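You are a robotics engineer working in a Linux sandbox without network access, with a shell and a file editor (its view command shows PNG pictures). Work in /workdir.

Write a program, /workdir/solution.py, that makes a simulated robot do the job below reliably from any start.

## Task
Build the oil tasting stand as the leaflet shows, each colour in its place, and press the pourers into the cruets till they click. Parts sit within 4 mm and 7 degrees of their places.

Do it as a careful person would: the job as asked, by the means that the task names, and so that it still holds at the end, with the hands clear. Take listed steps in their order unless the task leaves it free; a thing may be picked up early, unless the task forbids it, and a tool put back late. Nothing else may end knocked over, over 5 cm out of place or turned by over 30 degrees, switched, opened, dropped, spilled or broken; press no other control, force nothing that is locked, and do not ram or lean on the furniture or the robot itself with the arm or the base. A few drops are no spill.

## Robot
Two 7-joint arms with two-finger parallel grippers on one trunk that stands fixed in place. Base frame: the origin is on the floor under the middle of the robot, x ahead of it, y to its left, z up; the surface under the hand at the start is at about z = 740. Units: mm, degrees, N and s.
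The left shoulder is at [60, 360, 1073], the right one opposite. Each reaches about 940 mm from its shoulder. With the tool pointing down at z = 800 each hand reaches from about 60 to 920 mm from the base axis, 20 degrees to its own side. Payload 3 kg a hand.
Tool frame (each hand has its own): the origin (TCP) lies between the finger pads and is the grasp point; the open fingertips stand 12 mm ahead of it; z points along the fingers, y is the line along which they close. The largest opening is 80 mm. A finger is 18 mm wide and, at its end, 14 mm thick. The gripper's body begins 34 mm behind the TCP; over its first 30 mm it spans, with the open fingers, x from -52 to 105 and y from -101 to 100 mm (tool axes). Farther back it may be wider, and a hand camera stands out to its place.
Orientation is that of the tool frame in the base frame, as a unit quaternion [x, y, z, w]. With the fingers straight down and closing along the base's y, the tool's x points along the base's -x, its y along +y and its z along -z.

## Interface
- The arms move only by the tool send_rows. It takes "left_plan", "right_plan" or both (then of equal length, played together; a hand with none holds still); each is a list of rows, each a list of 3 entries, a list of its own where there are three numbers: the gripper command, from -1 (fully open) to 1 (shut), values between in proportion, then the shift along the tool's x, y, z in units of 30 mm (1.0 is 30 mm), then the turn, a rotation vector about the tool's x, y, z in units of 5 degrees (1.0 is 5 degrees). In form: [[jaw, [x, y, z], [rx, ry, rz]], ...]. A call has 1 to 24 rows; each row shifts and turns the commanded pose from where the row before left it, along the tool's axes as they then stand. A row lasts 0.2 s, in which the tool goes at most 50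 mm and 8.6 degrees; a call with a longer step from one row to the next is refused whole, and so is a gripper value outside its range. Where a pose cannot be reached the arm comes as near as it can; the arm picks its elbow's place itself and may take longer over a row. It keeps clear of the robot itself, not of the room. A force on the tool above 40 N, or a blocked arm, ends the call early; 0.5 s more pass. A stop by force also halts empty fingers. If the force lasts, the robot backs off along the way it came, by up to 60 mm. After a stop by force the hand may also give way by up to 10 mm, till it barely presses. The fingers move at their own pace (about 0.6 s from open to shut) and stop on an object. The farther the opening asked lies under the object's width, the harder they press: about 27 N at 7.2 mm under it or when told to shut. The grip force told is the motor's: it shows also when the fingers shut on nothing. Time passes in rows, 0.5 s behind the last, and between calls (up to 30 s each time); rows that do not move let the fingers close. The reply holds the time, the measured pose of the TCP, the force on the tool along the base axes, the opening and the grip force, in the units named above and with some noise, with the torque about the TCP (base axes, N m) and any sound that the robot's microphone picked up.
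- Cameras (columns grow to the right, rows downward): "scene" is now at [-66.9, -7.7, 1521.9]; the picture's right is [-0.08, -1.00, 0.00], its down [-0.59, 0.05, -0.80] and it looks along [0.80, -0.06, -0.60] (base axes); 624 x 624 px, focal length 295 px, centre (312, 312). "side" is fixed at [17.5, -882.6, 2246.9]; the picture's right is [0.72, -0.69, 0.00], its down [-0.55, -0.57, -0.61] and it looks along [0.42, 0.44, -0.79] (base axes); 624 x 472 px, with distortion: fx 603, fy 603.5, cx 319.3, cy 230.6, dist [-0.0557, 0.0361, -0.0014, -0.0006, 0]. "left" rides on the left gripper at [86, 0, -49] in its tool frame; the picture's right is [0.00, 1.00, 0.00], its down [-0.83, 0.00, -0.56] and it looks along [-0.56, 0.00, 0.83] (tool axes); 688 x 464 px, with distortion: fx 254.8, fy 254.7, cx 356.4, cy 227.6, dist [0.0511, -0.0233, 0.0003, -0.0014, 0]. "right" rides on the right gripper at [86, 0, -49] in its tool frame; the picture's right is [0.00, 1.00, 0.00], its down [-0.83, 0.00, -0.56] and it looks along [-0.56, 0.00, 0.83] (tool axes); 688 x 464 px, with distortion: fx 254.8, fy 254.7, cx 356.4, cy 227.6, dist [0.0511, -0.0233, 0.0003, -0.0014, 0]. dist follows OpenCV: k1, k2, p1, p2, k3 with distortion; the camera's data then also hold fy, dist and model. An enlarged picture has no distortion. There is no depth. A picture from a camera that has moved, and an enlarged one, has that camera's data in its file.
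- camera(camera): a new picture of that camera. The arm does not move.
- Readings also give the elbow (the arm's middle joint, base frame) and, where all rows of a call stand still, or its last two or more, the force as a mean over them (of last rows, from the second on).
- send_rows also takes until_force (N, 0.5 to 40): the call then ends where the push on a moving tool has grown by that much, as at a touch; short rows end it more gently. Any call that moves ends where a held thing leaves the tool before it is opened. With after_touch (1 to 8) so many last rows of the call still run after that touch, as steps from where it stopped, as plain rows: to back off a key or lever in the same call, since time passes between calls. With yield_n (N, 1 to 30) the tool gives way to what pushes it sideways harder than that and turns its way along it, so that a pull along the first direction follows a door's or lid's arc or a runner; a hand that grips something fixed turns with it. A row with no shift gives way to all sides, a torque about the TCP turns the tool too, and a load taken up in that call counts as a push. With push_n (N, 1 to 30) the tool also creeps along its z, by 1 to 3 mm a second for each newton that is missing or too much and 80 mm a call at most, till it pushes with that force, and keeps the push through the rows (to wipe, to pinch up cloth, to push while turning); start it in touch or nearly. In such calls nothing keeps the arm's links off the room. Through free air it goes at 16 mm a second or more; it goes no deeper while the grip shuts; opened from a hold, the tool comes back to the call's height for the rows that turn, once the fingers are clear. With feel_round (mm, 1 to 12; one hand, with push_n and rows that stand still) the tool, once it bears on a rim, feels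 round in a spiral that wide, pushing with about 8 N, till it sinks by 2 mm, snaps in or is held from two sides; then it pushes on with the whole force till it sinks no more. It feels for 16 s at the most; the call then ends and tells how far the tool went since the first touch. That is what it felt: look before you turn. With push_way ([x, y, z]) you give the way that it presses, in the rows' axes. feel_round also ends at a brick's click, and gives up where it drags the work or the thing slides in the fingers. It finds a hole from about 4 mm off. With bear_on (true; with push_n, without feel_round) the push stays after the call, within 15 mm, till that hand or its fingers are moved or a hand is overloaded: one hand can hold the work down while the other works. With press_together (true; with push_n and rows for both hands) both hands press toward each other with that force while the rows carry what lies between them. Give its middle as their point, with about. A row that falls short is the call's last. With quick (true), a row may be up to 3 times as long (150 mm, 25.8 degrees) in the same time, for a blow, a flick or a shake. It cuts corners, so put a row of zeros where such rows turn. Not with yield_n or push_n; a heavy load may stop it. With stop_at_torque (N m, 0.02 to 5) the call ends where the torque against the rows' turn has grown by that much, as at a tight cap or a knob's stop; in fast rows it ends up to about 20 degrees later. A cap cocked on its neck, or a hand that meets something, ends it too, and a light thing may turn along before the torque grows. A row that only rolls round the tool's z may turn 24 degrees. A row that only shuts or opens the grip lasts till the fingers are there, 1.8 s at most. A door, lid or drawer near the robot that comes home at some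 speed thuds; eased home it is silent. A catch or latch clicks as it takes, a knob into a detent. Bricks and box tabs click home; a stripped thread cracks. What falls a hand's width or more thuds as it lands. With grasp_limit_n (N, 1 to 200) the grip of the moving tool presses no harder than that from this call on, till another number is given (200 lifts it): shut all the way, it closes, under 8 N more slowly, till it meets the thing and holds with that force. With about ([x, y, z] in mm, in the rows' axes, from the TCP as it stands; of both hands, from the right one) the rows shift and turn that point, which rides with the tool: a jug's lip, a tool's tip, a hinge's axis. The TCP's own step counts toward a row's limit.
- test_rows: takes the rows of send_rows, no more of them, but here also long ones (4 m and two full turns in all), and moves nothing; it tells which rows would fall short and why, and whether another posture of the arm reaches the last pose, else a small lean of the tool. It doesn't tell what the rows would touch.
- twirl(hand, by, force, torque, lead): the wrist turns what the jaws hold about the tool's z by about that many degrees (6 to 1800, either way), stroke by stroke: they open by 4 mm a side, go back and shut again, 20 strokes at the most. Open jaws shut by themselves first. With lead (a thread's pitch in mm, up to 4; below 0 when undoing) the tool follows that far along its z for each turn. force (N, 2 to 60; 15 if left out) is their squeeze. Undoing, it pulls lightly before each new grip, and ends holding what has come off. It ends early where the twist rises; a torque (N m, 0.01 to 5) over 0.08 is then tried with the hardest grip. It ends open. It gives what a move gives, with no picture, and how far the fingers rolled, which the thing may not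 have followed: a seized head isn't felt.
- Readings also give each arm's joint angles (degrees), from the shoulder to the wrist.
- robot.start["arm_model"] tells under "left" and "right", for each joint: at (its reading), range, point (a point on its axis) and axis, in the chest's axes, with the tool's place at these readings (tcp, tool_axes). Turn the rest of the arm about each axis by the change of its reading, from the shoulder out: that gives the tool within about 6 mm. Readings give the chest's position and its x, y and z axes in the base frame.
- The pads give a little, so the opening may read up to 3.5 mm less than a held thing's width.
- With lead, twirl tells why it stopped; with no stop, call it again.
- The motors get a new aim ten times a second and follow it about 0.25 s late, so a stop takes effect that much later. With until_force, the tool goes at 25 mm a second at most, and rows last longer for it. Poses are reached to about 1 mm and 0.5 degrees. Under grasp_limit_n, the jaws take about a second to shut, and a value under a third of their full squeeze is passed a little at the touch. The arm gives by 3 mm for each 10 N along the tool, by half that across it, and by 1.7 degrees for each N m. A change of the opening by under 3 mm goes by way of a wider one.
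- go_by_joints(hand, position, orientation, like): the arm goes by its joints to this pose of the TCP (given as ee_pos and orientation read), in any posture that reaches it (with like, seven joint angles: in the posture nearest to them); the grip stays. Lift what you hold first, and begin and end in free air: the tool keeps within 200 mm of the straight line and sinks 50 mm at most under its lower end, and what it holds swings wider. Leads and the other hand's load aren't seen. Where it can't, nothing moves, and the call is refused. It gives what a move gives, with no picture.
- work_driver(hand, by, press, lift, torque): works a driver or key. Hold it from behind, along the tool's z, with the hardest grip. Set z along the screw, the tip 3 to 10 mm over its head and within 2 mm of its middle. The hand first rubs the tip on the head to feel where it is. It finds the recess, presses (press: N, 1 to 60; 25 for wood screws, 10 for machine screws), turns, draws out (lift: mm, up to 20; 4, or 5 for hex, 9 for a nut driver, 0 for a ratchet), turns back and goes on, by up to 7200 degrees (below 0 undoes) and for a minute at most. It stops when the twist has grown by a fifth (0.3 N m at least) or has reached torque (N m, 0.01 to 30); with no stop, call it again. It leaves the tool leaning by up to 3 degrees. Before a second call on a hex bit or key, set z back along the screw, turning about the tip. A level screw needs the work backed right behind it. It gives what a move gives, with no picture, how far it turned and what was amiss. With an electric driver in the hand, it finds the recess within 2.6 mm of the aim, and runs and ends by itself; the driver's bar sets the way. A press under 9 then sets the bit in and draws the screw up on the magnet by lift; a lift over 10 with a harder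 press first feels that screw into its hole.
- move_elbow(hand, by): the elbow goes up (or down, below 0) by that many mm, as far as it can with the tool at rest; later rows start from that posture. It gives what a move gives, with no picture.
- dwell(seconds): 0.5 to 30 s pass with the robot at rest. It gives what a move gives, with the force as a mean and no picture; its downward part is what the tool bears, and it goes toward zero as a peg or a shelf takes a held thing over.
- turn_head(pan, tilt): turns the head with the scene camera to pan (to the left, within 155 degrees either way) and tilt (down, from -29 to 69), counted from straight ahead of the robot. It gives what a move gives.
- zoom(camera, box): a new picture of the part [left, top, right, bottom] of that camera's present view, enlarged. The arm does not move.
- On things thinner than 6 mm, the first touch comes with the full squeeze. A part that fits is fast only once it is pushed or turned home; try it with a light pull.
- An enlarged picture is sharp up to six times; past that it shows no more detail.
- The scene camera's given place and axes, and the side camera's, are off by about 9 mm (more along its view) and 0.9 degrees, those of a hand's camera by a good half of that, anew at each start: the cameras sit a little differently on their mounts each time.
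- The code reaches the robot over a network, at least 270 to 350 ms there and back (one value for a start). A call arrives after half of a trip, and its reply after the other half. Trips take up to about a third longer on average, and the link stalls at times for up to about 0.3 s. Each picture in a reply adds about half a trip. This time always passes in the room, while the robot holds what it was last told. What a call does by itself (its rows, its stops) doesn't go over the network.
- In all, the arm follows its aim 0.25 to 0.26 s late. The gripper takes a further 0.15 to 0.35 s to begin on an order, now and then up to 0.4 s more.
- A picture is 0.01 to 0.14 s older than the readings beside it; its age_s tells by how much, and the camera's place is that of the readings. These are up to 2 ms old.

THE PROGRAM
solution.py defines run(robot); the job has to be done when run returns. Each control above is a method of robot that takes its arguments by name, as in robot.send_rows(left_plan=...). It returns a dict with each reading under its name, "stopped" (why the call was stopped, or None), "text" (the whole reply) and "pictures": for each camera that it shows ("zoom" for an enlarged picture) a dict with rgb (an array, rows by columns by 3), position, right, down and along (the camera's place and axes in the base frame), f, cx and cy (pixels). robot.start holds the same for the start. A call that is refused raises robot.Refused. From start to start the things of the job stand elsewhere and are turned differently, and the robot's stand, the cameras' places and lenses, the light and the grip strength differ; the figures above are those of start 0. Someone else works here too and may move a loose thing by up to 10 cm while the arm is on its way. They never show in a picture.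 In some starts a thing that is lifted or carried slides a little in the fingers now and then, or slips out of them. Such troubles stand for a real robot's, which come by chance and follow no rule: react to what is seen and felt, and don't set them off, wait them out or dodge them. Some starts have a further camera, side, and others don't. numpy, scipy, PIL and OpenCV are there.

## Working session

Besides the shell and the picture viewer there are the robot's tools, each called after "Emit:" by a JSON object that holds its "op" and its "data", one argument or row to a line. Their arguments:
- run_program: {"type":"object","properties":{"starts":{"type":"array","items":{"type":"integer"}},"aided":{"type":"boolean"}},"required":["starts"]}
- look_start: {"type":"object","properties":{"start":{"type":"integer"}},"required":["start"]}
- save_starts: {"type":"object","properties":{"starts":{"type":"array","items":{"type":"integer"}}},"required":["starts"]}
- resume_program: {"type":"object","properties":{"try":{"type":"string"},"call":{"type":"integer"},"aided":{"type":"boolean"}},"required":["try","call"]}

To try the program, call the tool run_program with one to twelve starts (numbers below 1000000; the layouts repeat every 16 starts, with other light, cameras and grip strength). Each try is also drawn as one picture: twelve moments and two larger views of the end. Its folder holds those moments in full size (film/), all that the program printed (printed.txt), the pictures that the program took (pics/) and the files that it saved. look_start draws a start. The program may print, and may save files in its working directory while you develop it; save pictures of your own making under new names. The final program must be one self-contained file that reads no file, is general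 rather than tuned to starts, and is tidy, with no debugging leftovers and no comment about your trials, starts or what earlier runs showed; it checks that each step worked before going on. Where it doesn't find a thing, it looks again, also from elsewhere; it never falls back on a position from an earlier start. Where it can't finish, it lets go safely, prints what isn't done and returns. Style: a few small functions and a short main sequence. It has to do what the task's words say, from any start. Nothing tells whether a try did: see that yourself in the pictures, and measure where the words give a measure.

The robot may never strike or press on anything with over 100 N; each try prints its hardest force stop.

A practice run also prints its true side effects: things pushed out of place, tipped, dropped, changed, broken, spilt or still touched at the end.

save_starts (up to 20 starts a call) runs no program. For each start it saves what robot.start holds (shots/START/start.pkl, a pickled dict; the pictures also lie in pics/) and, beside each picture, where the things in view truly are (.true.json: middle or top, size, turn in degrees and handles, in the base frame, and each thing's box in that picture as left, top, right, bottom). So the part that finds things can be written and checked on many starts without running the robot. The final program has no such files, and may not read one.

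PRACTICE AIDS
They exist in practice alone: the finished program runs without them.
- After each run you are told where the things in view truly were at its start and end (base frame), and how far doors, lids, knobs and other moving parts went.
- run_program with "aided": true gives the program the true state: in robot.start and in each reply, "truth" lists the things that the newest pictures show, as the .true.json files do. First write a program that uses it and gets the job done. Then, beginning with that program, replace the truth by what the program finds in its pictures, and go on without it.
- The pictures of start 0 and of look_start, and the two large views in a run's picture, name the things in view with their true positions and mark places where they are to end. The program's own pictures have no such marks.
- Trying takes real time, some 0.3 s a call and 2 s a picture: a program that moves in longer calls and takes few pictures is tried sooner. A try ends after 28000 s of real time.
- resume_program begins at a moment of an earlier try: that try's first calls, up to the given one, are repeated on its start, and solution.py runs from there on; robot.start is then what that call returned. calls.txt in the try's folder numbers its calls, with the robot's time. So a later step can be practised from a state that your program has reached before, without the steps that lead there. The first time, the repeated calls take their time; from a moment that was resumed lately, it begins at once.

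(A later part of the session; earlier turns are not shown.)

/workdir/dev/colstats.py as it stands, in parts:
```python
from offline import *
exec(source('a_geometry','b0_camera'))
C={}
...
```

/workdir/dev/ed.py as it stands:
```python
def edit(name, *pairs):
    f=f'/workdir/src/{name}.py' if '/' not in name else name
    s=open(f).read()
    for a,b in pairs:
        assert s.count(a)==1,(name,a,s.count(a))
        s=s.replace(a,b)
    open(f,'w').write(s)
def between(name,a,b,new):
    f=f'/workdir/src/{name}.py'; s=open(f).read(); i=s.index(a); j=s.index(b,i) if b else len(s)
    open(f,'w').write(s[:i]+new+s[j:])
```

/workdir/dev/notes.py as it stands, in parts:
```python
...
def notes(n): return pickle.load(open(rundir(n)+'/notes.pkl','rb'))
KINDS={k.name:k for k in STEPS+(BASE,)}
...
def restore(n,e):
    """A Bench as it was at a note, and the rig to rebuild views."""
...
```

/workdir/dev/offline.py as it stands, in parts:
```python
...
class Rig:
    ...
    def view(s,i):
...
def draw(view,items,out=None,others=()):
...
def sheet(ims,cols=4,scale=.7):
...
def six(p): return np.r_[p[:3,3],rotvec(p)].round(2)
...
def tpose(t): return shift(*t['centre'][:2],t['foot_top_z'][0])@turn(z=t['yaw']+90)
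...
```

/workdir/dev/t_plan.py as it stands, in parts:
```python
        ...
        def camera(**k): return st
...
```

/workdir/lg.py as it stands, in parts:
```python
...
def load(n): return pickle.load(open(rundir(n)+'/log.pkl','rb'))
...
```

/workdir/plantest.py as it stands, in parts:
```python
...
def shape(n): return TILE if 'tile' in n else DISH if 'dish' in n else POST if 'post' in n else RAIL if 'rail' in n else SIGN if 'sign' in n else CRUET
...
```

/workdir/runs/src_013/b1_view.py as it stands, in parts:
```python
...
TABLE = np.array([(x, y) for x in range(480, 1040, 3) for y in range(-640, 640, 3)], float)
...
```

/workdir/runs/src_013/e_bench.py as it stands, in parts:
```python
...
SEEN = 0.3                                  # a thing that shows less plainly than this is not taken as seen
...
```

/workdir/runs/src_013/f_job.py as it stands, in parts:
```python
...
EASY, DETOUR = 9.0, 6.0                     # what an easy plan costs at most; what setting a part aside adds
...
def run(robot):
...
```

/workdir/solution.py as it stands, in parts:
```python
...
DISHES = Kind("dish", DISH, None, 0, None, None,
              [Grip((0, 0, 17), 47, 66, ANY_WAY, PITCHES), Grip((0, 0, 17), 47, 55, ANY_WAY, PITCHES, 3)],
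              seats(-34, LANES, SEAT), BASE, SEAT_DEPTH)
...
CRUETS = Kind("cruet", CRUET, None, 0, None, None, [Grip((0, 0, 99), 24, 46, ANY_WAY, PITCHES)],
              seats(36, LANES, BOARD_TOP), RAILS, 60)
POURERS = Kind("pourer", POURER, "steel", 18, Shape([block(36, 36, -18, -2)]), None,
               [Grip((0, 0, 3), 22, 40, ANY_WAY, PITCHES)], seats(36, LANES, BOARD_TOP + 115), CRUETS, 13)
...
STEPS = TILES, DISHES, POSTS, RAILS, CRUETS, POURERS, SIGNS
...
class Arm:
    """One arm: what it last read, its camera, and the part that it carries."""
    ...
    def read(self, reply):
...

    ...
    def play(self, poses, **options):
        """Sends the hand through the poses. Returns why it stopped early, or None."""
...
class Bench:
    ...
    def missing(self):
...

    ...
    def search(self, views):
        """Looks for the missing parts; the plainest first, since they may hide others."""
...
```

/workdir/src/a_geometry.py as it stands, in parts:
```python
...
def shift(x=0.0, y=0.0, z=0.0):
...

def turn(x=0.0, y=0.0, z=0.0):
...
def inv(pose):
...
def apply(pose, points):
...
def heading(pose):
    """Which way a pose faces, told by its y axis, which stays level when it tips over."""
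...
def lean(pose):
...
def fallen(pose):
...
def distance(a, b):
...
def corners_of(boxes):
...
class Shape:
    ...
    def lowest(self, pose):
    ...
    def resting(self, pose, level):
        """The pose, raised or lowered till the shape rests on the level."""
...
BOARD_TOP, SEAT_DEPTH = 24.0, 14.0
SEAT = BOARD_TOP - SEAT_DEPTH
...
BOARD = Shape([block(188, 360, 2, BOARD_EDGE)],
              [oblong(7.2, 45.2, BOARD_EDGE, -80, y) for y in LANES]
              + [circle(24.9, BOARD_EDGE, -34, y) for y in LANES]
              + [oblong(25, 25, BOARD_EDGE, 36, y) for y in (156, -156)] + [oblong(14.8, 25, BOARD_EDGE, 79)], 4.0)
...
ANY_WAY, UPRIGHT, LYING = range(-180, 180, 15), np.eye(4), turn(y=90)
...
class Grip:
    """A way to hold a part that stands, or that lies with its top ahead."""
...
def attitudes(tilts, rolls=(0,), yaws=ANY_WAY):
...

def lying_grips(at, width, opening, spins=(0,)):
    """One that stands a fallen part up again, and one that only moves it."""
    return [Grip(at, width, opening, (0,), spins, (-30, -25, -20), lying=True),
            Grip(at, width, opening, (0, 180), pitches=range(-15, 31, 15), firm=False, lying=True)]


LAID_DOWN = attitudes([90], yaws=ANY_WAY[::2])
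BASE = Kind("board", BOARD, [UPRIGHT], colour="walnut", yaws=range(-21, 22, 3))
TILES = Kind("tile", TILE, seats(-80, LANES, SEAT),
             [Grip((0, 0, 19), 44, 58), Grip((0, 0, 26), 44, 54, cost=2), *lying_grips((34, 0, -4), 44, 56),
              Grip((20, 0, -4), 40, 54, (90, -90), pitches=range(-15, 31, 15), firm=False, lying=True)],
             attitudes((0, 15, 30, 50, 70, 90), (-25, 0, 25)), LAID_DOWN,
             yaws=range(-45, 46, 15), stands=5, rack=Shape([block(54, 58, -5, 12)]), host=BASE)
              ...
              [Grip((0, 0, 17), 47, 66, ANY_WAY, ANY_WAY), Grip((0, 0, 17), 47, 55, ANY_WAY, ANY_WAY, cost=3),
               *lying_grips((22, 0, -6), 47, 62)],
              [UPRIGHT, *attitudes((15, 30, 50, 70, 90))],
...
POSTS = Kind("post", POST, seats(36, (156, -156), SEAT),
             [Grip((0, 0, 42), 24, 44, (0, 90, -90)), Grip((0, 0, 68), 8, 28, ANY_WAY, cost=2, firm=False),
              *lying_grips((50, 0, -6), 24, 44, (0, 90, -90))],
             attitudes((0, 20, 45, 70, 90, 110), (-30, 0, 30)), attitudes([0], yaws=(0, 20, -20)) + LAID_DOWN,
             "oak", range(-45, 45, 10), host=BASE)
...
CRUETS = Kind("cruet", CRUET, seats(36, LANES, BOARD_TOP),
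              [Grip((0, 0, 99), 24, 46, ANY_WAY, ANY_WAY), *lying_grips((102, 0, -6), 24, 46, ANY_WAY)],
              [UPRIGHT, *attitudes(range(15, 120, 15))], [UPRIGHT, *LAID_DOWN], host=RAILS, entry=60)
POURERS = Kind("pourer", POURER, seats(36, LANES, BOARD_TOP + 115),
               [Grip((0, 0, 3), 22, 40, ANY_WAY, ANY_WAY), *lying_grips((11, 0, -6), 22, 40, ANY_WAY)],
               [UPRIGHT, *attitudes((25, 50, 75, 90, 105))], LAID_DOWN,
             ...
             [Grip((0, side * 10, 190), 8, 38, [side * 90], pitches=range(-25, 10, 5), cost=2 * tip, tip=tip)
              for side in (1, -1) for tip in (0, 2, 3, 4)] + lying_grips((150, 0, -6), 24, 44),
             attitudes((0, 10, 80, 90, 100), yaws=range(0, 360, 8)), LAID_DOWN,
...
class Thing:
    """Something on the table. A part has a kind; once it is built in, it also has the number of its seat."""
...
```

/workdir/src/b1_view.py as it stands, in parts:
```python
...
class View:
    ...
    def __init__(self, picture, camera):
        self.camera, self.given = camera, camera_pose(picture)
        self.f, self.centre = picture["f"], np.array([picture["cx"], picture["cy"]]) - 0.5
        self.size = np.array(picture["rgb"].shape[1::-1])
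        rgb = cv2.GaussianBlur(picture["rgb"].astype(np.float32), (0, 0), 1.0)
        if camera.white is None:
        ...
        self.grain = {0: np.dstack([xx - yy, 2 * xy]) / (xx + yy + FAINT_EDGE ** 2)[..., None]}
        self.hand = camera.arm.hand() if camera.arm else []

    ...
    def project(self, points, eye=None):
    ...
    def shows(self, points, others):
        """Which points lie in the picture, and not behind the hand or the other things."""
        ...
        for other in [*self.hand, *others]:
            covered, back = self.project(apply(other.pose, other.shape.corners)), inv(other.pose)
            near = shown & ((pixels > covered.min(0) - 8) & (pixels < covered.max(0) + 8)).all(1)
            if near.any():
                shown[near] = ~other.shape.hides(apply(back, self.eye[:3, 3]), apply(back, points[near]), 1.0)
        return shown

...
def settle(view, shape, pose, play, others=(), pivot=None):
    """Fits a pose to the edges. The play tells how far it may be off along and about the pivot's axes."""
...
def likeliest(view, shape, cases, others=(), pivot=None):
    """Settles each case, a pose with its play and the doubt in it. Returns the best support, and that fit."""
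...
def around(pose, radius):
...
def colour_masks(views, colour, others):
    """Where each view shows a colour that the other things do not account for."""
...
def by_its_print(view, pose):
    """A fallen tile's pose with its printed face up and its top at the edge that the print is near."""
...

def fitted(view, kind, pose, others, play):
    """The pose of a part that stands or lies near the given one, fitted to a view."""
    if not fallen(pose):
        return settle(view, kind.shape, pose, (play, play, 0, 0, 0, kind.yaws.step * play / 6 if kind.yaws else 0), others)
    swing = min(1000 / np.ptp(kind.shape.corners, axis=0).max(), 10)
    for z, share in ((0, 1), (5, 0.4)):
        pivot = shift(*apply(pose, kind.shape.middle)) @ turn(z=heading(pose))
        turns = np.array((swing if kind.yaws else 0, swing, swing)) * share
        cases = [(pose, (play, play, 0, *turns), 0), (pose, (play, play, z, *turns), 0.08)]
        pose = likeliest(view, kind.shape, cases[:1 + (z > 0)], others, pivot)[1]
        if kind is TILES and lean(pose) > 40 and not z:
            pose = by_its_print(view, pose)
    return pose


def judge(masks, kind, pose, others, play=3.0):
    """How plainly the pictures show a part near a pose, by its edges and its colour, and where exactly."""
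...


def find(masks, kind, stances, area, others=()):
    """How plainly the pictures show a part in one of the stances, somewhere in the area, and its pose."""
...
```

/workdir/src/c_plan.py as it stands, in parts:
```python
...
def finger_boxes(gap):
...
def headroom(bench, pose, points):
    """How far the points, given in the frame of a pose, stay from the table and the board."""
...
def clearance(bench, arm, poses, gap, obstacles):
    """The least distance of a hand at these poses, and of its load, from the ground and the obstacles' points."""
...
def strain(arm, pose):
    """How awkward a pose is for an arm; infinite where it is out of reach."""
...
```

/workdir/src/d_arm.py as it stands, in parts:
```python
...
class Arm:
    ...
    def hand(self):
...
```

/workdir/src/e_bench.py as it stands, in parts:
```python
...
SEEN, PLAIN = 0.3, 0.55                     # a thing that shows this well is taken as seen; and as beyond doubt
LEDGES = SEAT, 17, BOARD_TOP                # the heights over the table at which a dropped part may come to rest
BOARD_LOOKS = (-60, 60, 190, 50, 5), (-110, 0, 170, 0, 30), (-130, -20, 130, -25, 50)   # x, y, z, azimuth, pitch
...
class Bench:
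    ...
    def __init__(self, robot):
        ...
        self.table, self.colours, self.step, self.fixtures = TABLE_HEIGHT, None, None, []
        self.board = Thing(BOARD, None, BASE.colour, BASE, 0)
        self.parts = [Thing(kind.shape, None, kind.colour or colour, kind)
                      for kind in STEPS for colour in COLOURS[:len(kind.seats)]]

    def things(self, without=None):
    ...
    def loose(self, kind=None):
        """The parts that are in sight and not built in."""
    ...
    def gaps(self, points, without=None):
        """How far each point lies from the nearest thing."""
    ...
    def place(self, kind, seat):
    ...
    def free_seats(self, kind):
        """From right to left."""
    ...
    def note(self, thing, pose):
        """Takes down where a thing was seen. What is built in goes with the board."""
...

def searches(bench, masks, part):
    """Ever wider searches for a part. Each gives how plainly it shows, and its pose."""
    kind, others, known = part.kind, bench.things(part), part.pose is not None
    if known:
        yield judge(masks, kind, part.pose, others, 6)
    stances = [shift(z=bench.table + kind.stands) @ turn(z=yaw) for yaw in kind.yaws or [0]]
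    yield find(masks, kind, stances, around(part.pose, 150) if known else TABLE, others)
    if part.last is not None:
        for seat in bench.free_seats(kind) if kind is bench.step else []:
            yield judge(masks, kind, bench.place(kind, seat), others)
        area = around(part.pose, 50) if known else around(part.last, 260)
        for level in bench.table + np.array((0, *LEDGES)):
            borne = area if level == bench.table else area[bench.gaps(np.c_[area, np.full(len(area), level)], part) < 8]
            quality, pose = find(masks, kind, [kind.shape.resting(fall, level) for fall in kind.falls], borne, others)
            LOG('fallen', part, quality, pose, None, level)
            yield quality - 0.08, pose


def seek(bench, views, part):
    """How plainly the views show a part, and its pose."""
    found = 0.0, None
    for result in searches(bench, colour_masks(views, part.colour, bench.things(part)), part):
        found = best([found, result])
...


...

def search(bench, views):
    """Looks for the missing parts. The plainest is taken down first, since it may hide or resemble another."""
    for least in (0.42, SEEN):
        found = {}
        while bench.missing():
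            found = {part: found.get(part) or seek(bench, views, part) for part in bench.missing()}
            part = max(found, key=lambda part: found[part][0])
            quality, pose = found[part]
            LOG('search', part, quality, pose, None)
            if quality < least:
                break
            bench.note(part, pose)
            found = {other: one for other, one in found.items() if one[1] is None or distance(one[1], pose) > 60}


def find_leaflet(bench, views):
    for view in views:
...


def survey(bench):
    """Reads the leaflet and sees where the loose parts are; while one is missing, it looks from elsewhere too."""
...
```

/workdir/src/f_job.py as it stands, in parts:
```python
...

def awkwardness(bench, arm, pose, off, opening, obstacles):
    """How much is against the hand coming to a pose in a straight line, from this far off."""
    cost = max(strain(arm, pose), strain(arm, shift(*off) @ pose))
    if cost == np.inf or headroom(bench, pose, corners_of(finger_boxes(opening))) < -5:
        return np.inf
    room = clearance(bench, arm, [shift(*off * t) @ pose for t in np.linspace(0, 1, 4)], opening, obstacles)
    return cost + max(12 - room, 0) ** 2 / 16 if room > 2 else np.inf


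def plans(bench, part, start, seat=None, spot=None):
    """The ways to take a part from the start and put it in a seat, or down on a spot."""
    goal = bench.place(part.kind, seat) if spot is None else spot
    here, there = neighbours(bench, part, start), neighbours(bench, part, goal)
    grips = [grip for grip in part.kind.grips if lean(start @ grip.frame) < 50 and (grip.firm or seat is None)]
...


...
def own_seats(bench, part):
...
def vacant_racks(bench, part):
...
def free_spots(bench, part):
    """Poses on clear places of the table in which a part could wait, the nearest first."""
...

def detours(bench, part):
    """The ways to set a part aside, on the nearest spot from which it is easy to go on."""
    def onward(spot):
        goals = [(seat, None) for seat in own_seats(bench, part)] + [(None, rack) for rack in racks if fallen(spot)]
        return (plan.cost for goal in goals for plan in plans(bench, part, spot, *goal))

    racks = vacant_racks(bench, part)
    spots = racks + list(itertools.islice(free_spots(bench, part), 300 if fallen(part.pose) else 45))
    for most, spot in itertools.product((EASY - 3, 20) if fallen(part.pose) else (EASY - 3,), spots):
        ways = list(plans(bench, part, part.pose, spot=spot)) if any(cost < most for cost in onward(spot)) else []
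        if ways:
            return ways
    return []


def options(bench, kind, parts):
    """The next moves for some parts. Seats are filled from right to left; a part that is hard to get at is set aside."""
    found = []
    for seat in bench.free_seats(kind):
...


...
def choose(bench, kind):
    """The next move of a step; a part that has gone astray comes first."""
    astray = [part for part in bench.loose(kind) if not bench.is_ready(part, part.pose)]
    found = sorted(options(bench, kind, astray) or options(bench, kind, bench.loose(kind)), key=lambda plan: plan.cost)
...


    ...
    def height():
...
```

```bash
cd /workdir/dev; pkill -f t_fall; python3 - <<'EOF'
from ed import *
between('f_job','def awkwardness(','def plans(','''def awkwardness(bench, arm, pose, off, opening, obstacles):
    """How much is against the hand coming to a pose in a straight line, from this far off."""
    cost = max(strain(arm, pose), strain(arm, shift(*off) @ pose))
    if cost == np.inf or headroom(bench, pose, corners_of(finger_boxes(opening))) < -5:
        return np.inf
    key = arm, opening, *pose.round(2).flat, *off.round()
    if key not in bench.rooms:
        way = [shift(*off * t) @ pose for t in np.linspace(0, 1, 4)]
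        bench.rooms[key] = clearance(bench, arm, way, opening, obstacles)
    return cost + max(12 - bench.rooms[key], 0) ** 2 / 16 if bench.rooms[key] > 2 else np.inf


''')
between('f_job','def detours(','def options(','''def detours(bench, part):
    """The ways to set a part aside, on the nearest spot from which it is easy to go on, or at least possible."""
    def onward(spot):
        goals = [(seat, None) for seat in own_seats(bench, part)] + [(None, rack) for rack in racks if fallen(spot)]
        return (plan.cost for goal in goals for plan in plans(bench, part, spot, *goal))

    racks = vacant_racks(bench, part)
    spots = racks + list(itertools.islice(free_spots(bench, part), 300 if fallen(part.pose) else 45))
    limits = [(EASY - 3, 18), (20, np.inf)] if fallen(part.pose) else [(EASY - 3, np.inf)]
    for (most_on, most_there), spot in itertools.product(limits, spots):
        if any(cost < most_on for cost in onward(spot)):
            ways = [plan for plan in plans(bench, part, part.pose, spot=spot) if plan.cost < most_there]
            if ways:
                return ways
    return []


''')
edit('f_job',('''    astray = [part for part in bench.loose(kind) if''','''    bench.rooms = {}
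    astray = [part for part in bench.loose(kind) if'''))
edit('e_bench',('''        self.board = Thing(BOARD, None, BASE.colour, BASE, 0)
''','''        self.rooms = {}                     # the hand's clearance at the poses tried for the next move
        self.board = Thing(BOARD, None, BASE.colour, BASE, 0)
'''))
between('a_geometry','def lying_grips(','LAID_DOWN =','''def righting_grips(at, width, spins=(0,)):
    """Grips that stand a fallen part up again."""
    return [Grip(at, width, width + more, (0,), spins, (-30, -25, -20), cost, lying=True)
            for more, cost in ((18, 0), (8, 3))]


def shifting_grips(at, width, azimuths=(0, 180)):
    """Grips that move a fallen part as it lies."""
    return [Grip(at, width, width + more, azimuths, (0,), range(-15, 46, 15), cost, firm=False, lying=True)
            for more, cost in ((18, 0), (8, 3))]


''')
edit('a_geometry',
('''[Grip((0, 0, 19), 44, 58), Grip((0, 0, 26), 44, 54, cost=2), *lying_grips((34, 0, -4), 44, 56),
              Grip((20, 0, -4), 40, 54, (90, -90), pitches=range(-15, 31, 15), firm=False, lying=True)],''',
'''[Grip((0, 0, 19), 44, 58), Grip((0, 0, 26), 44, 54, cost=2), *righting_grips((34, 0, -4), 44),
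              *shifting_grips((20, 0, -4), 44), *shifting_grips((20, 0, -4), 40, (90, -90))],'''),
("*lying_grips((22, 0, -6), 47, 62)]","*righting_grips((22, 0, -6), 47), *shifting_grips((14, 0, -6), 47)]"),
("*lying_grips((50, 0, -6), 24, 44, (0, 90, -90))]","*righting_grips((50, 0, -6), 24, (0, 90, -90)), *shifting_grips((20, 0, -4), 24),\n              *shifting_grips((50, 0, -4), 24), *shifting_grips((74, 0, -5), 8)]"),
("ANY_WAY, ANY_WAY), *lying_grips((102, 0, -6), 24, 46, ANY_WAY)]","ANY_WAY, ANY_WAY), *righting_grips((102, 0, -6), 24, ANY_WAY),\n               *shifting_grips((45, 0, -6), 43)]"),
("ANY_WAY, ANY_WAY), *lying_grips((11, 0, -6), 22, 40, ANY_WAY)]","ANY_WAY, ANY_WAY), *righting_grips((11, 0, -6), 22, ANY_WAY),\n                *shifting_grips((6, 0, -6), 22)]"),
("+ lying_grips((150, 0, -6), 24, 44),","+ righting_grips((150, 0, -6), 24)\n             + shifting_grips((140, 0, -6), 24),"))
EOF
cd /workdir; export OMP_NUM_THREADS=1 OPENBLAS_NUM_THREADS=1; (timeout 280 python3 dev/t_fall.py post 14 > v/p1.txt 2>&1 &); timeout 280 python3 dev/t_fall.py pourer 12 > v/p2.txt 2>&1;  cat v/p1.txt v/p2.txt | cut -c1-300; python3 dev/notes.py "
L=load((13,200))
for e in notes((13,200)):
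    if e['tag']=='aim':
        r=L[e['call']][2]; s=[k[:-5] for k in L[e['call']][1] if k.endswith('_plan')][0]; print(e['name'],r[s+'_force'][2],end='; ')
"
```

```text
OK  8 L13 seat0 at[806.  80.] h16 board: [Nonel[765.  69.][ 606.   90. -150.   90.] c19 az16>-150 p15>15 g8 SIDE z842] [0r[606.  90.] c9 az-150>0 p30>60 g2 SIDE z838]
OK  3 L8 seat0 at[796. -55.] h-168 board: [Noner[837. -46.][ 780. -291.   20.    0.] c17 az-168>20 p15>75 g8 SIDE z942] [0r[ 780. -291.] c2 az20>0 p40>40 g0 z911]
OK  2 L12 seat0 at[749. 101.] h68 board: [Nonel[733.  62.][570.  62.  -0.   0.] c12 az68>0 p0>90 g8 z882] [0l[570.  62.] c1 az0>0 p25>25 g0 z871]
BAD 29 L11 seat1 at[861. 185.] h-68 table: (other) TROUBLE no post can be found and reached
OK  10 L6 seat1 at[783. -93.] h26 board: [Noner[ 745. -111.][ 787. -286. -180.   90.] c12 az26>-180 p15>15 g6 SIDE z877] [1r[ 787. -286.] c15 az-180>0 p25>65 g2 SIDE z838]
OK  2 L4 seat1 at[ 769. -100.] h-159 board: [Noner[808. -85.][ 710. -260.   20.    0.] c18 az-159>20 p15>75 g6 SIDE z845] [1r[ 710. -260.] c1 az20>0 p25>25 g0 z856]
BAD 23 L10 seat1 at[850. 181.] h-97 table: (other) TROUBLE no post can be found and reached
OK  8 L12 seat1 at[ 777. -170.] h-1 board: [Noner[ 735. -169.][ 606. -288. -150.   90.] c10 az-1>-150 p15>15 g8 SIDE z842] [1r[ 606. -288.] c6 az-150>0 p30>60 g2 SIDE z838]
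OK  1 L6 seat0 at[769. -33.] h76 board: [Nonel[759. -74.][570. -74.  -0.   0.] c13 az76>0 p20>70 g2 z865] [0l[570. -74.] c1 az0>0 p25>25 g0 z871]
BAD 15 L14 seat0 at[ 784. -270.] h155 table: TROUBLE no post can be found and reached
OK  1 L11 seat1 at[736. -45.] h79 board: [Nonel[728. -86.][570. -86.  -0.   0.] c14 az79>0 p15>75 g9 z882] [1r[570. -86.] c1 az0>0 p25>25 g0 z871]
OK  2 L4 seat1 at[810. -69.] h-156 board: [Noner[848. -52.][ 815. -262.   -0.    0.] c15 az-156>0 p15>75 g8 SIDE z862] [1r[ 815. -262.] c5 az-90>-90 p5>5 g0 z856]
OK  10 L7 seat0 at[ 846. -309.] h168 table: [Noner[ 887. -318.][ 815. -318.   20.    0.] c15 az168>20 p20>70 g2 SIDE z938] [0r[ 815. -318.] c3 az20>0 p55>55 g0 z890]
OK  7 L2 seat0 at[750.   6.] h-31 board: [Noner[714.  28.][ 606.   49. -150.   90.] c14 az-31>-150 p15>15 g8 z842] [0r[606.  49.] c9 az-150>0 p30>60 g2 SIDE z858]
BAD 121 L13 seat1 at[669. 118.] h67 board: (other) TROUBLE no pourer can be found and reached
BAD 110 L15 seat1 at[710.  95.] h140 board: (other) TROUBLE no pourer can be found and reached
blue tile -0.2; red tile -1.1; green tile 0.7; yellow tile -0.1; blue dish -0.5; red dish -0.4; green dish 0.0; yellow dish -1.4; yellow dish -1.2; oak post -0.4; oak post -0.3; oak post -0.5; oak post 0.1; oak rail -1.9; blue cruet -1.9; red cruet -1.0; green cruet -0.4; yellow cruet -1.3; steel pourer -0.2; steel pourer -0.4; steel pourer -0.7; steel pourer 0.1; slate sign -0.4; 
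```

```bash
cd /workdir; cat > dev/t_seek.py <<'EOF'
"""The search for a dropped part, on the views of a logged survey."""
from notes import *
import notes as N
def LOG(tag,thing,q,pose,exp,*more):
    if tag=='fallen': print('    ',tag,more,round(q,2),None if pose is None else (pose[:3,3].round(),round(heading(pose)),round(lean(pose))),round(time.time()-t0),flush=True)
import offline; offline.LOG=LOG
n=(int(sys.argv[1]),int(sys.argv[2])); name=sys.argv[3]; L=load(n)
tr=[e for e in notes(n) if e['tag']=='trouble'][int(sys.argv[4]) if len(sys.argv)>4 else 0]; print(tr['call'],tr['more'])
b=restore(n,tr); b.step=KINDS[name.split()[-1]]
part=[p for p in b.parts if str(p)==name and p.pose is None][0]
side=[k[:-5] for k in L[tr['call']][1] if k.endswith('_plan')][0]; part.last=shift(*L[tr['call']][2][side+'_ee_pos'])
idx=[i for i in range(tr['call'],len(L)) if L[i][0]=='zoom'][:5]; views=[b.rig.view(i) for i in idx]
print({(tuple(t['centre']),t['yaw'],t['tilt'],tuple(t['foot_top_z'])) for i in idx for t in L[i][2]['truth'] if t['name'].endswith(part.kind.name) and t['tilt']>3})
t0=time.time(); q,pose=seek(b,views,part); print(q,apply(pose,part.shape.middle).round(1),heading(pose),lean(pose),part.shape.lowest(pose)-b.table,time.time()-t0)
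sheet([draw(v,[(part.shape,pose)],others=b.things(part)) for v in views if v.shows(apply(pose,part.shape.core),[]).any()],2,1)
EOF
export OMP_NUM_THREADS=1 OPENBLAS_NUM_THREADS=1; rm -f v/a.png; (timeout 500 python3 dev/t_seek.py 13 135 "green tile" > v/p1.txt 2>&1 &); timeout 500 python3 dev/t_seek.py 13 128 "oak post"; sleep 20; cat v/p1.txt
```

```text
192 ('the oak post is no longer in the fingers',)
{((788.0, 148.0, 752.0), -88.0, 90, (740.0, 764.0))}
     fallen (np.float64(739.6261434547262),) 0.68 (array([830., 148., 752.]), -177, 90) 130
0.596379256887036 [788.4 145.9 752. ] -177.15773319208455 90.00202558345237 0.0 130.15091848373413
78 ('the green tile is no longer in the fingers',)
{((619.0, -379.0, 743.0), -90.0, 90, (740.0, 746.0))}
     fallen (np.float64(739.3901032740748),) 0.7 (array([ 646., -371.,  758.]), -178, 97) 30
0.618476790241199 [ 626.1 -372.4  755.5] -177.65412199238736 96.8136667555385 8.063786959266054 29.758809804916382
```

```bash
cd /workdir/dev; python3 - <<'EOF'
from ed import *
between('e_bench','def searches(','def seek(','''def searches(bench, masks, part):
    """Ever wider searches for a part. Each gives how plainly it shows, and its pose."""
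    kind, others, known = part.kind, bench.things(part), part.pose is not None
    standing = attitudes([0], yaws=kind.yaws or [0])
    if known:
        yield judge(masks, kind, part.pose, others, 6)
    yield find(masks, kind, [shift(z=bench.table + kind.stands) @ stance for stance in standing],
               around(part.pose, 150) if known else TABLE, others)
    if part.last is None:
        return
    for seat in bench.free_seats(kind) if kind is bench.step else []:
        yield judge(masks, kind, bench.place(kind, seat), others)
    area = around(part.pose, 60) if known else around(part.last, 260)
    for (falls, doubt), ledge in itertools.product(((standing + attitudes([90]), 0.03), (kind.falls, 0.1)), LEDGES):
        level = bench.table + ledge
        borne = area[bench.gaps(np.c_[area, np.full(len(area), level)], part) < 8] if ledge else area
        quality, pose = find(masks, kind, [kind.shape.resting(fall, level) for fall in falls], borne, others)
        LOG('fallen', part, quality, pose, None, ledge, doubt)
        yield quality - doubt, pose


''')
edit('e_bench',("LEDGES = SEAT, 17, BOARD_TOP                # the heights over the table at which a dropped part may come to rest",
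"LEDGES = 0, BOARD_TOP, 17, SEAT             # where a dropped part may come to rest: table, board, rack, recess"))
between('b1_view','def fitted(','def judge(','''def fitted(view, kind, pose, others, play):
    """The pose of a part that stands or lies near the given one, fitted to a view. Only a close view tells a height."""
    if not fallen(pose):
        return settle(view, kind.shape, pose, (play, play, 0, 0, 0, kind.yaws.step * play / 6 if kind.yaws else 0), others)
    swing = min(1000 / np.ptp(kind.shape.corners, axis=0).max(), 10)
    rock = swing if kind.yaws else 0
    pivot = shift(*apply(pose, kind.shape.middle)) @ turn(z=heading(pose))
    cases = [(pose, (play, play, 0, 0, 0, swing), 0), (pose, (play, play, 0, rock, swing, swing), 0.05)]
    pose = likeliest(view, kind.shape, cases, others, pivot)[1]
    pose = by_its_print(view, pose) if kind is TILES and lean(pose) > 40 else pose
    cases = [(pose, (2, 2, 0, 0, 0, 2), 0), (pose, (play, play, 5, rock / 2, swing / 2, swing / 2), 0.08)]
    return likeliest(view, kind.shape, cases[:1 + (distance(view.eye, pose) < 220)], others, pivot)[1]


''')
EOF
cd /workdir; export OMP_NUM_THREADS=1 OPENBLAS_NUM_THREADS=1; rm -f v/a.png; timeout 500 python3 dev/t_seek.py 13 128 "oak post"; timeout 500 python3 dev/t_seek.py 13 135 "green tile"
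```

```text
192 ('the oak post is no longer in the fingers',)
{((788.0, 148.0, 752.0), -88.0, 90, (740.0, 764.0))}
     fallen (0, 0.03) 0.67 (array([830., 148., 752.]), -177, 90) 17
0.6368598433443136 [788.5 146.1 751.6] -177.09470809074148 90.0 0.0 16.87829279899597
78 ('the green tile is no longer in the fingers',)
{((619.0, -379.0, 743.0), -90.0, 90, (740.0, 746.0))}
     fallen (0, 0.03) 0.68 (array([ 641., -378.,  746.]), -179, 93) 5
0.6543880677451631 [ 621.  -378.5  744.6] -179.05520620708538 93.21857183821179 0.0 5.289468050003052
```

View /workdir/v/a.png

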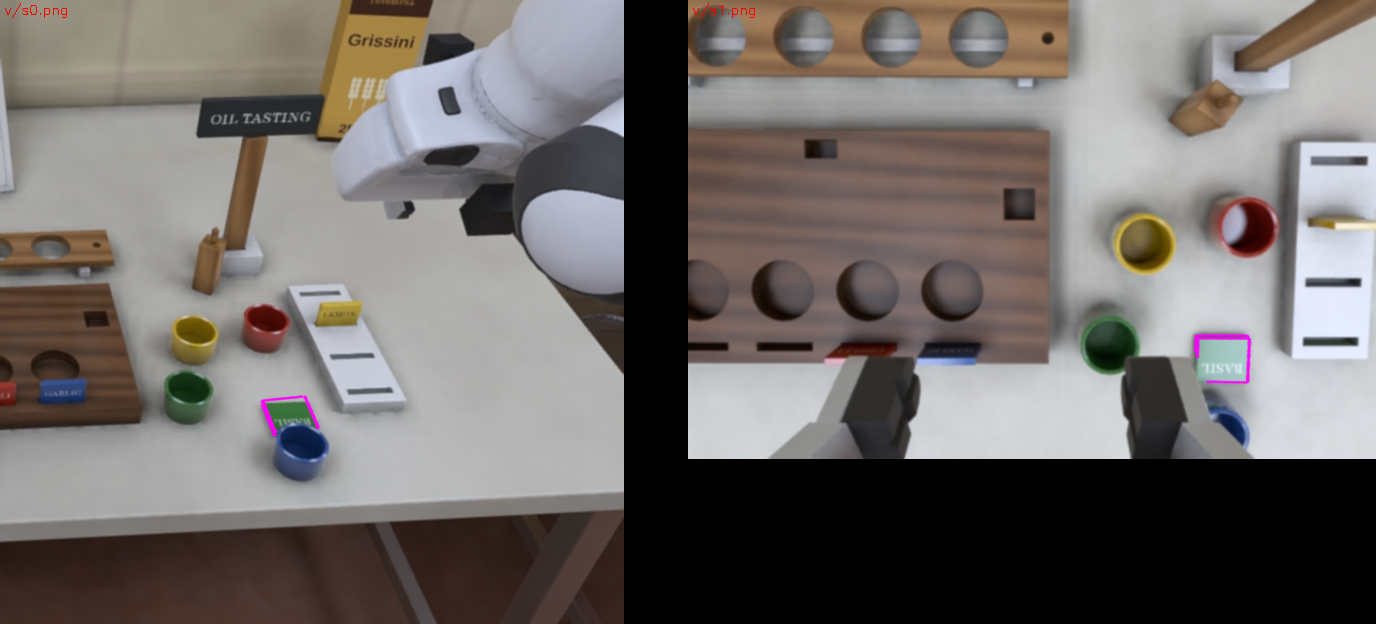

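```bash
cd /workdir/dev; python3 - <<'EOF'
from ed import *
edit('b1_view',("(pose, (play, play, 0, rock, swing, swing), 0.05)]","(pose, (play, play, 0, rock, swing, swing), 0.1)]"))
EOF
cat > drop.py <<'EOF'


# practice only: lets chosen parts go in mid-carry
_go, _build = Arm.go, build
DROP = dict(rng=None, count={}, at={})
def _go2(self, *goals):
    kind = self.load.kind.name if self.load else None
    if kind and len(goals) > 1:
        if DROP['rng'] is None:
            DROP['rng'] = rng = np.random.default_rng(int(abs(np.sum(REC.start['pictures']['scene']['position'])) * 10) + DROP_SEED)
            DROP['at'] = {k.name: int(rng.integers(len(k.seats))) for k in STEPS if rng.uniform() < DROP_SHARE.get(k.name, 0)}
            print('drops', DROP['at'])
        DROP['count'][kind] = DROP['count'].get(kind, -1) + 1
        if DROP['count'][kind] == DROP['at'].get(kind):
            poses = sum([between(a, b, 25) + [b] for a, b in zip((self.pose, *goals), goals)], []) + [goals[-1]] * 4
            k = int(DROP['rng'].integers(2, len(poses) - 2))
            if k > 20: self.play(poses[:k - 10]); poses = poses[k - 10:]; k = 10
            rows = self.rows(poses[:k + 3])
            for row in rows[k - 1:]: row[0] = 1 - 2 * (self.gap + 10) / 80
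            self.read(self.robot.send_rows(**{self.side + '_plan': rows}))
            print('DROP', self.load, len(REC.log), self.load.pose[:3, 3].round())
            self.play([self.pose]); self.play([self.pose])
    _go(self, *goals)
Arm.go = _go2
def build(bench, kind):
    try: _build(bench, kind)
    except Trouble as e:
        print('FAILED', e)
        if kind not in (TILES, DISHES) and not (kind is CRUETS and len(bench.free_seats(kind)) == 1): raise
        for seat in bench.free_seats(kind):
            part = next(p for p in bench.parts if p.kind is kind and p.seat is None and seat in own_seats(bench, p))
            if part.pose is None: part.pose = shift(300, 0, 0)
            part.seat = seat
        if kind is CRUETS:
            part = bench.loose(POURERS)[-1]; part.seat = seat
EOF
cd ..; cat > build.sh <<'EOF'
#!/bin/sh
# dev build: program plus recorder; with an argument, also the drop hook
cd /workdir && cat src/*.py > solution.py
if [ -n "$1" ]; then printf '\n%s\n' "$1" >> solution.py; cat dev/drop.py >> solution.py; fi
cat dev/record.py >> solution.py && python3 -m py_compile solution.py && wc -l solution.py
EOF
./build.sh "DROP_SEED=0; DROP_SHARE=dict(tile=1,dish=.7,post=.4,cruet=.8,pourer=1,sign=.5)"; python3 -m pyflakes solution.py 2>&1 | head; cat > dev/t_survey.py <<'EOF'
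"""The first survey's search on logged views."""
from notes import *
import offline
def LOG(tag,thing,q,pose,exp,*more):
    if tag=='search': out.append(f'{str(thing)[0]}{thing.kind.name[:2]}{q:.2f}')
offline.LOG=LOG
for s in sys.argv[2:]:
    n=(int(sys.argv[1]),int(s)); L=load(n); e=[e for e in notes(n) if e['tag']=='search'][0]; b=restore(n,e); b.step=None; out=[]
    idx=[i for i in range(e['call']+1) if L[i][0]=='zoom'][-5:]; views=[b.rig.view(i) for i in idx]; t0=time.time()
    search(b,views); T=[t for i in idx for t in L[i][2]['truth']]
    err=[(str(p),round(min(distance(tpose(t),p.pose) for t in T if t['name'].endswith(p.kind.name)))) for p in b.loose() if p.kind is not POURERS]
    print(s,round(time.time()-t0),' '.join(out),[e for e in err if e[1]>3],[str(p) for p in b.missing()],flush=True)
EOF
export OMP_NUM_THREADS=1 OPENBLAS_NUM_THREADS=1; (python3 dev/t_survey.py 13 128 129 130 > v/p1.txt 2>&1 &) ; python3 dev/t_survey.py 13 135 200 201; sleep 5; cat v/p1.txt
```

```text
1520 solution.py
python3.13: No module named pyflakes
135 57 ora0.81 gdi0.68 ssi0.68 ydi0.67 bdi0.67 rdi0.65 ycr0.62 bti0.62 gti0.61 spo0.57 rti0.57 spo0.56 bcr0.54 gcr0.53 spo0.52 spo0.52 opo0.48 opo0.72 yti0.43 rcr0.26 rcr0.50 [('yellow tile', 764), ('oak post', 200)] []
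200 62 ora0.78 gdi0.70 ssi0.69 rdi0.67 rti0.67 bdi0.66 bti0.64 gti0.64 ydi0.63 spo0.60 rcr0.59 spo0.58 spo0.56 gcr0.56 spo0.55 opo0.54 opo0.72 bcr0.52 yti0.45 ycr0.44 [('oak post', 189)] []
201 56 ora0.76 ydi0.73 opo0.72 gdi0.69 rti0.68 ssi0.67 bdi0.66 bti0.65 rdi0.64 gti0.64 ycr0.58 spo0.57 yti0.55 rcr0.55 bcr0.54 spo0.54 spo0.54 spo0.53 gcr0.51 opo0.48 [('oak post', 164)] []
128 75 ora0.79 opo0.77 bdi0.70 ydi0.69 rdi0.69 gdi0.69 gti0.68 ssi0.67 rti0.67 bti0.64 yti0.62 ycr0.56 spo0.52 spo0.51 opo0.49 gcr0.46 bcr0.46 spo0.36 spo0.36 spo0.36 rcr0.34 [('oak post', 166), ('green cruet', 4)] []
129 64 ora0.77 gdi0.71 rti0.69 ssi0.67 opo0.66 opo0.72 bti0.65 ydi0.64 bdi0.64 rdi0.64 gti0.63 ycr0.61 yti0.59 spo0.59 spo0.58 gcr0.57 spo0.56 rcr0.56 bcr0.55 spo0.51 [] []
```

```bash
cd /workdir; cat > dev/t_tmp.py <<'EOF'
from notes import *
import offline
def LOG(tag,thing,q,pose,exp,*more):
    if tag=='search' and thing.kind in (POSTS,TILES): print(thing,round(q,2),six(pose))
offline.LOG=LOG
n=(13,135); L=load(n); e=[e for e in notes(n) if e['tag']=='search'][0]; b=restore(n,e); b.step=None
idx=[i for i in range(e['call']+1) if L[i][0]=='zoom'][-5:]; views=[b.rig.view(i) for i in idx]
print([(t['name'],t['centre']) for i in idx for t in L[i][2]['truth'] if 'post' in t['name'] or 'lemon' in t['name']])
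import cProfile,pstats
cProfile.run('search(b,views)','/tmp/prof'); pstats.Stats('/tmp/prof').sort_stats('cumtime').print_stats(22)
sheet([draw(v,[(p.shape,p.pose) for p in b.parts if p.kind in (POSTS,TILES)]) for v in views],3,.7)
EOF
export OMP_NUM_THREADS=1 OPENBLAS_NUM_THREADS=1; rm -f v/a.png; python3 dev/t_tmp.py | cut -c1-260 | grep -v '^$'
```

```text
[('oak post', [829.0, 181.0, 782.0]), ('oak post', [826.0, -346.0, 782.0]), ('lemon oil cruet', [830.0, 263.0, 797.0]), ('lemon tile', [740.0, -465.0, 765.0]), ('oak post', [829.0, 181.0, 782.0]), ('oak post', [826.0, -346.0, 782.0]), ('lemon oil cruet', [830.
blue tile 0.62 [ 689.62 -465.48  744.39    0.      0.     -0.45]
green tile 0.61 [ 639.4  -465.3   744.39    0.      0.      0.49]
red tile 0.57 [ 790.59 -464.66  744.39    0.      0.      0.47]
oak post 0.48 [1000.75 -443.41  739.39    0.      0.    -22.94]
oak post 0.72 [ 826.68 -345.96  739.39    0.      0.    -37.35]
yellow tile 0.43 [935.86 285.11 744.39   0.     0.    20.06]
Wed Dec 23 01:27:35 2026    /tmp/prof
         59648555 function calls (59383669 primitive calls) in 70.902 seconds
   Ordered by: cumulative time
   List reduced from 358 to 22 due to restriction <22>
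   ncalls  tottime  percall  cumtime  percall filename:lineno(function)
        1    0.000    0.000   70.901   70.901 {built-in method builtins.exec}
        1    0.000    0.000   70.901   70.901 <string>:1(<module>)
        1    0.000    0.000   70.901   70.901 <string>:1056(search)
       29    0.001    0.000   70.897    2.445 <string>:1037(seek)
       58    0.001    0.000   70.246    1.211 <string>:1016(searches)
       29    0.004    0.000   70.240    2.422 <string>:628(find)
       29    0.514    0.018   50.814    1.752 <string>:563(guesses)
    53538    4.063    0.000   28.428    0.001 <string>:429(shows)
    15540    0.393    0.000   23.113    0.001 <string>:487(likeness)
   720553    9.037    0.000   21.655    0.000 <string>:421(project)
294949/45613    0.053    0.000   19.434    0.000 {built-in method builtins.max}
   232/58    0.000    0.000   19.422    0.335 <string>:507(best)
      203    0.002    0.000   19.422    0.096 <string>:630(<genexpr>)
      174    0.006    0.000   19.420    0.112 <string>:617(judge)
    17380    0.598    0.000   19.269    0.001 <string>:440(outline)
     7158    0.091    0.000   18.926    0.003 <string>:545(showing)
      368    0.002    0.000   18.231    0.050 <string>:603(fitted)
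      368    0.074    0.000   18.223    0.050 <string>:511(settle)
  1404319    0.806    0.000   12.702    0.000 <string>:38(inv)
```

View /workdir/v/a.png

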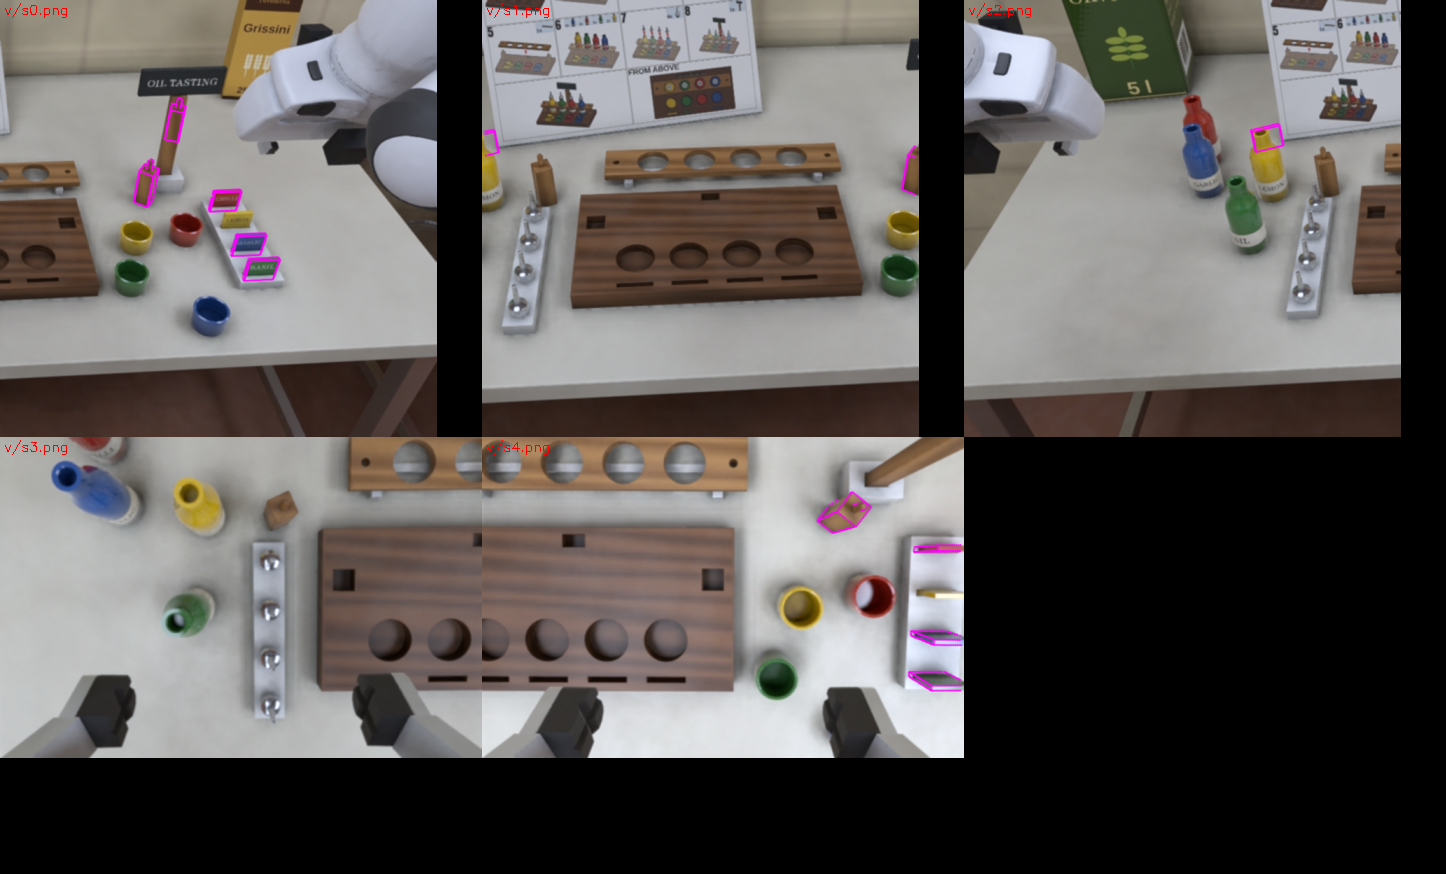

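```bash
cd /workdir/dev; python3 - <<'EOF'
from ed import *
between('e_bench','def search(','def find_leaflet(','''def search(bench, views):
    """Looks for the missing parts. The plain and tall ones come first, since they may hide or resemble others."""
    for least in (0.42, SEEN):
        found = {part: seek(bench, views, part) for part in bench.missing()}
        while found := {part: one for part, one in found.items() if one[0] > least}:
            part = max(found, key=lambda part: found[part][0] + part.shape.height / 600)
            (quality, pose), others = found.pop(part), bench.things(part)
            if judge(colour_masks(views, part.colour, others), part.kind, pose, others)[0] < quality - 0.1:
                quality, pose = seek(bench, views, part)
            LOG('search', part, quality, pose, None)
            if quality > least:
                bench.note(part, pose)


''')
edit('b1_view',('''            covered, back = self.project(apply(other.pose, other.shape.corners)), inv(other.pose)
            near = shown & ((pixels > covered.min(0) - 8) & (pixels < covered.max(0) + 8)).all(1)
            if near.any():
''','''            key = other.shape, other.pose.tobytes()
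            if key not in self.covers:
                covered = self.project(apply(other.pose, other.shape.corners))
                self.covers[key] = covered.min(0) - 8, covered.max(0) + 8, inv(other.pose)
            low, high, back = self.covers[key]
            near = shown & ((pixels > low) & (pixels < high)).all(1)
            if near.any():
'''),("        self.hand = camera.arm.hand() if camera.arm else []","        self.hand, self.covers = camera.arm.hand() if camera.arm else [], {}"))
EOF
cd ..; export OMP_NUM_THREADS=1 OPENBLAS_NUM_THREADS=1; (python3 dev/t_survey.py 13 128 129 130 > v/p1.txt 2>&1 &) ; python3 dev/t_survey.py 13 135 200 201; sleep 15; cat v/p1.txt
```

```text
135 42 ssi0.68 ora0.81 ycr0.62 gdi0.68 bcr0.54 gcr0.53 ydi0.67 bdi0.67 rdi0.65 bti0.62 gti0.61 spo0.57 spo0.56 spo0.52 spo0.52 rti0.57 opo0.72 opo0.71 yti0.43 rcr0.50 [] []
200 39 ssi0.69 ora0.78 rcr0.59 gcr0.56 gdi0.70 rti0.67 rdi0.67 bcr0.52 bdi0.66 bti0.64 gti0.64 ydi0.63 opo0.71 opo0.64 spo0.60 spo0.58 spo0.56 spo0.55 ycr0.44 yti0.45 [] []
201 36 ssi0.67 opo0.72 opo0.60 ydi0.73 ora0.76 ycr0.58 gdi0.69 rti0.68 rcr0.55 bcr0.54 bti0.65 gti0.64 bdi0.66 gcr0.51 rdi0.64 spo0.57 spo0.54 spo0.54 spo0.53 yti0.55 [] []
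128 54 ssi0.67 opo0.77 opo0.60 ora0.79 ycr0.56 gti0.68 bdi0.70 ydi0.69 rdi0.69 rti0.67 gdi0.69 bti0.64 yti0.62 gcr0.46 bcr0.46 spo0.52 spo0.51 spo0.36 spo0.36 rcr0.34 spo0.36 spo0.36 [('green cruet', 4)] []
129 39 ssi0.67 ycr0.61 opo0.66 opo0.72 ora0.77 gcr0.57 gdi0.71 rti0.69 rcr0.56 bcr0.55 bti0.65 gti0.63 ydi0.64 bdi0.64 rdi0.64 spo0.59 spo0.58 spo0.56 spo0.51 yti0.59 [] []
130 39 ssi0.66 opo0.69 opo0.65 ora0.75 gti0.67 rcr0.53 bcr0.53 gcr0.52 ycr0.51 rti0.62 bti0.62 bdi0.64 gdi0.63 spo0.60 spo0.56 spo0.52 spo0.49 ydi0.61 rdi0.59 yti0.44 [] []
```

```bash
cd /workdir; ./build.sh "DROP_SEED=0; DROP_SHARE=dict(tile=1,dish=.7,post=.4,cruet=.8,pourer=1,sign=.5)"
```

```text
1523 solution.py
```

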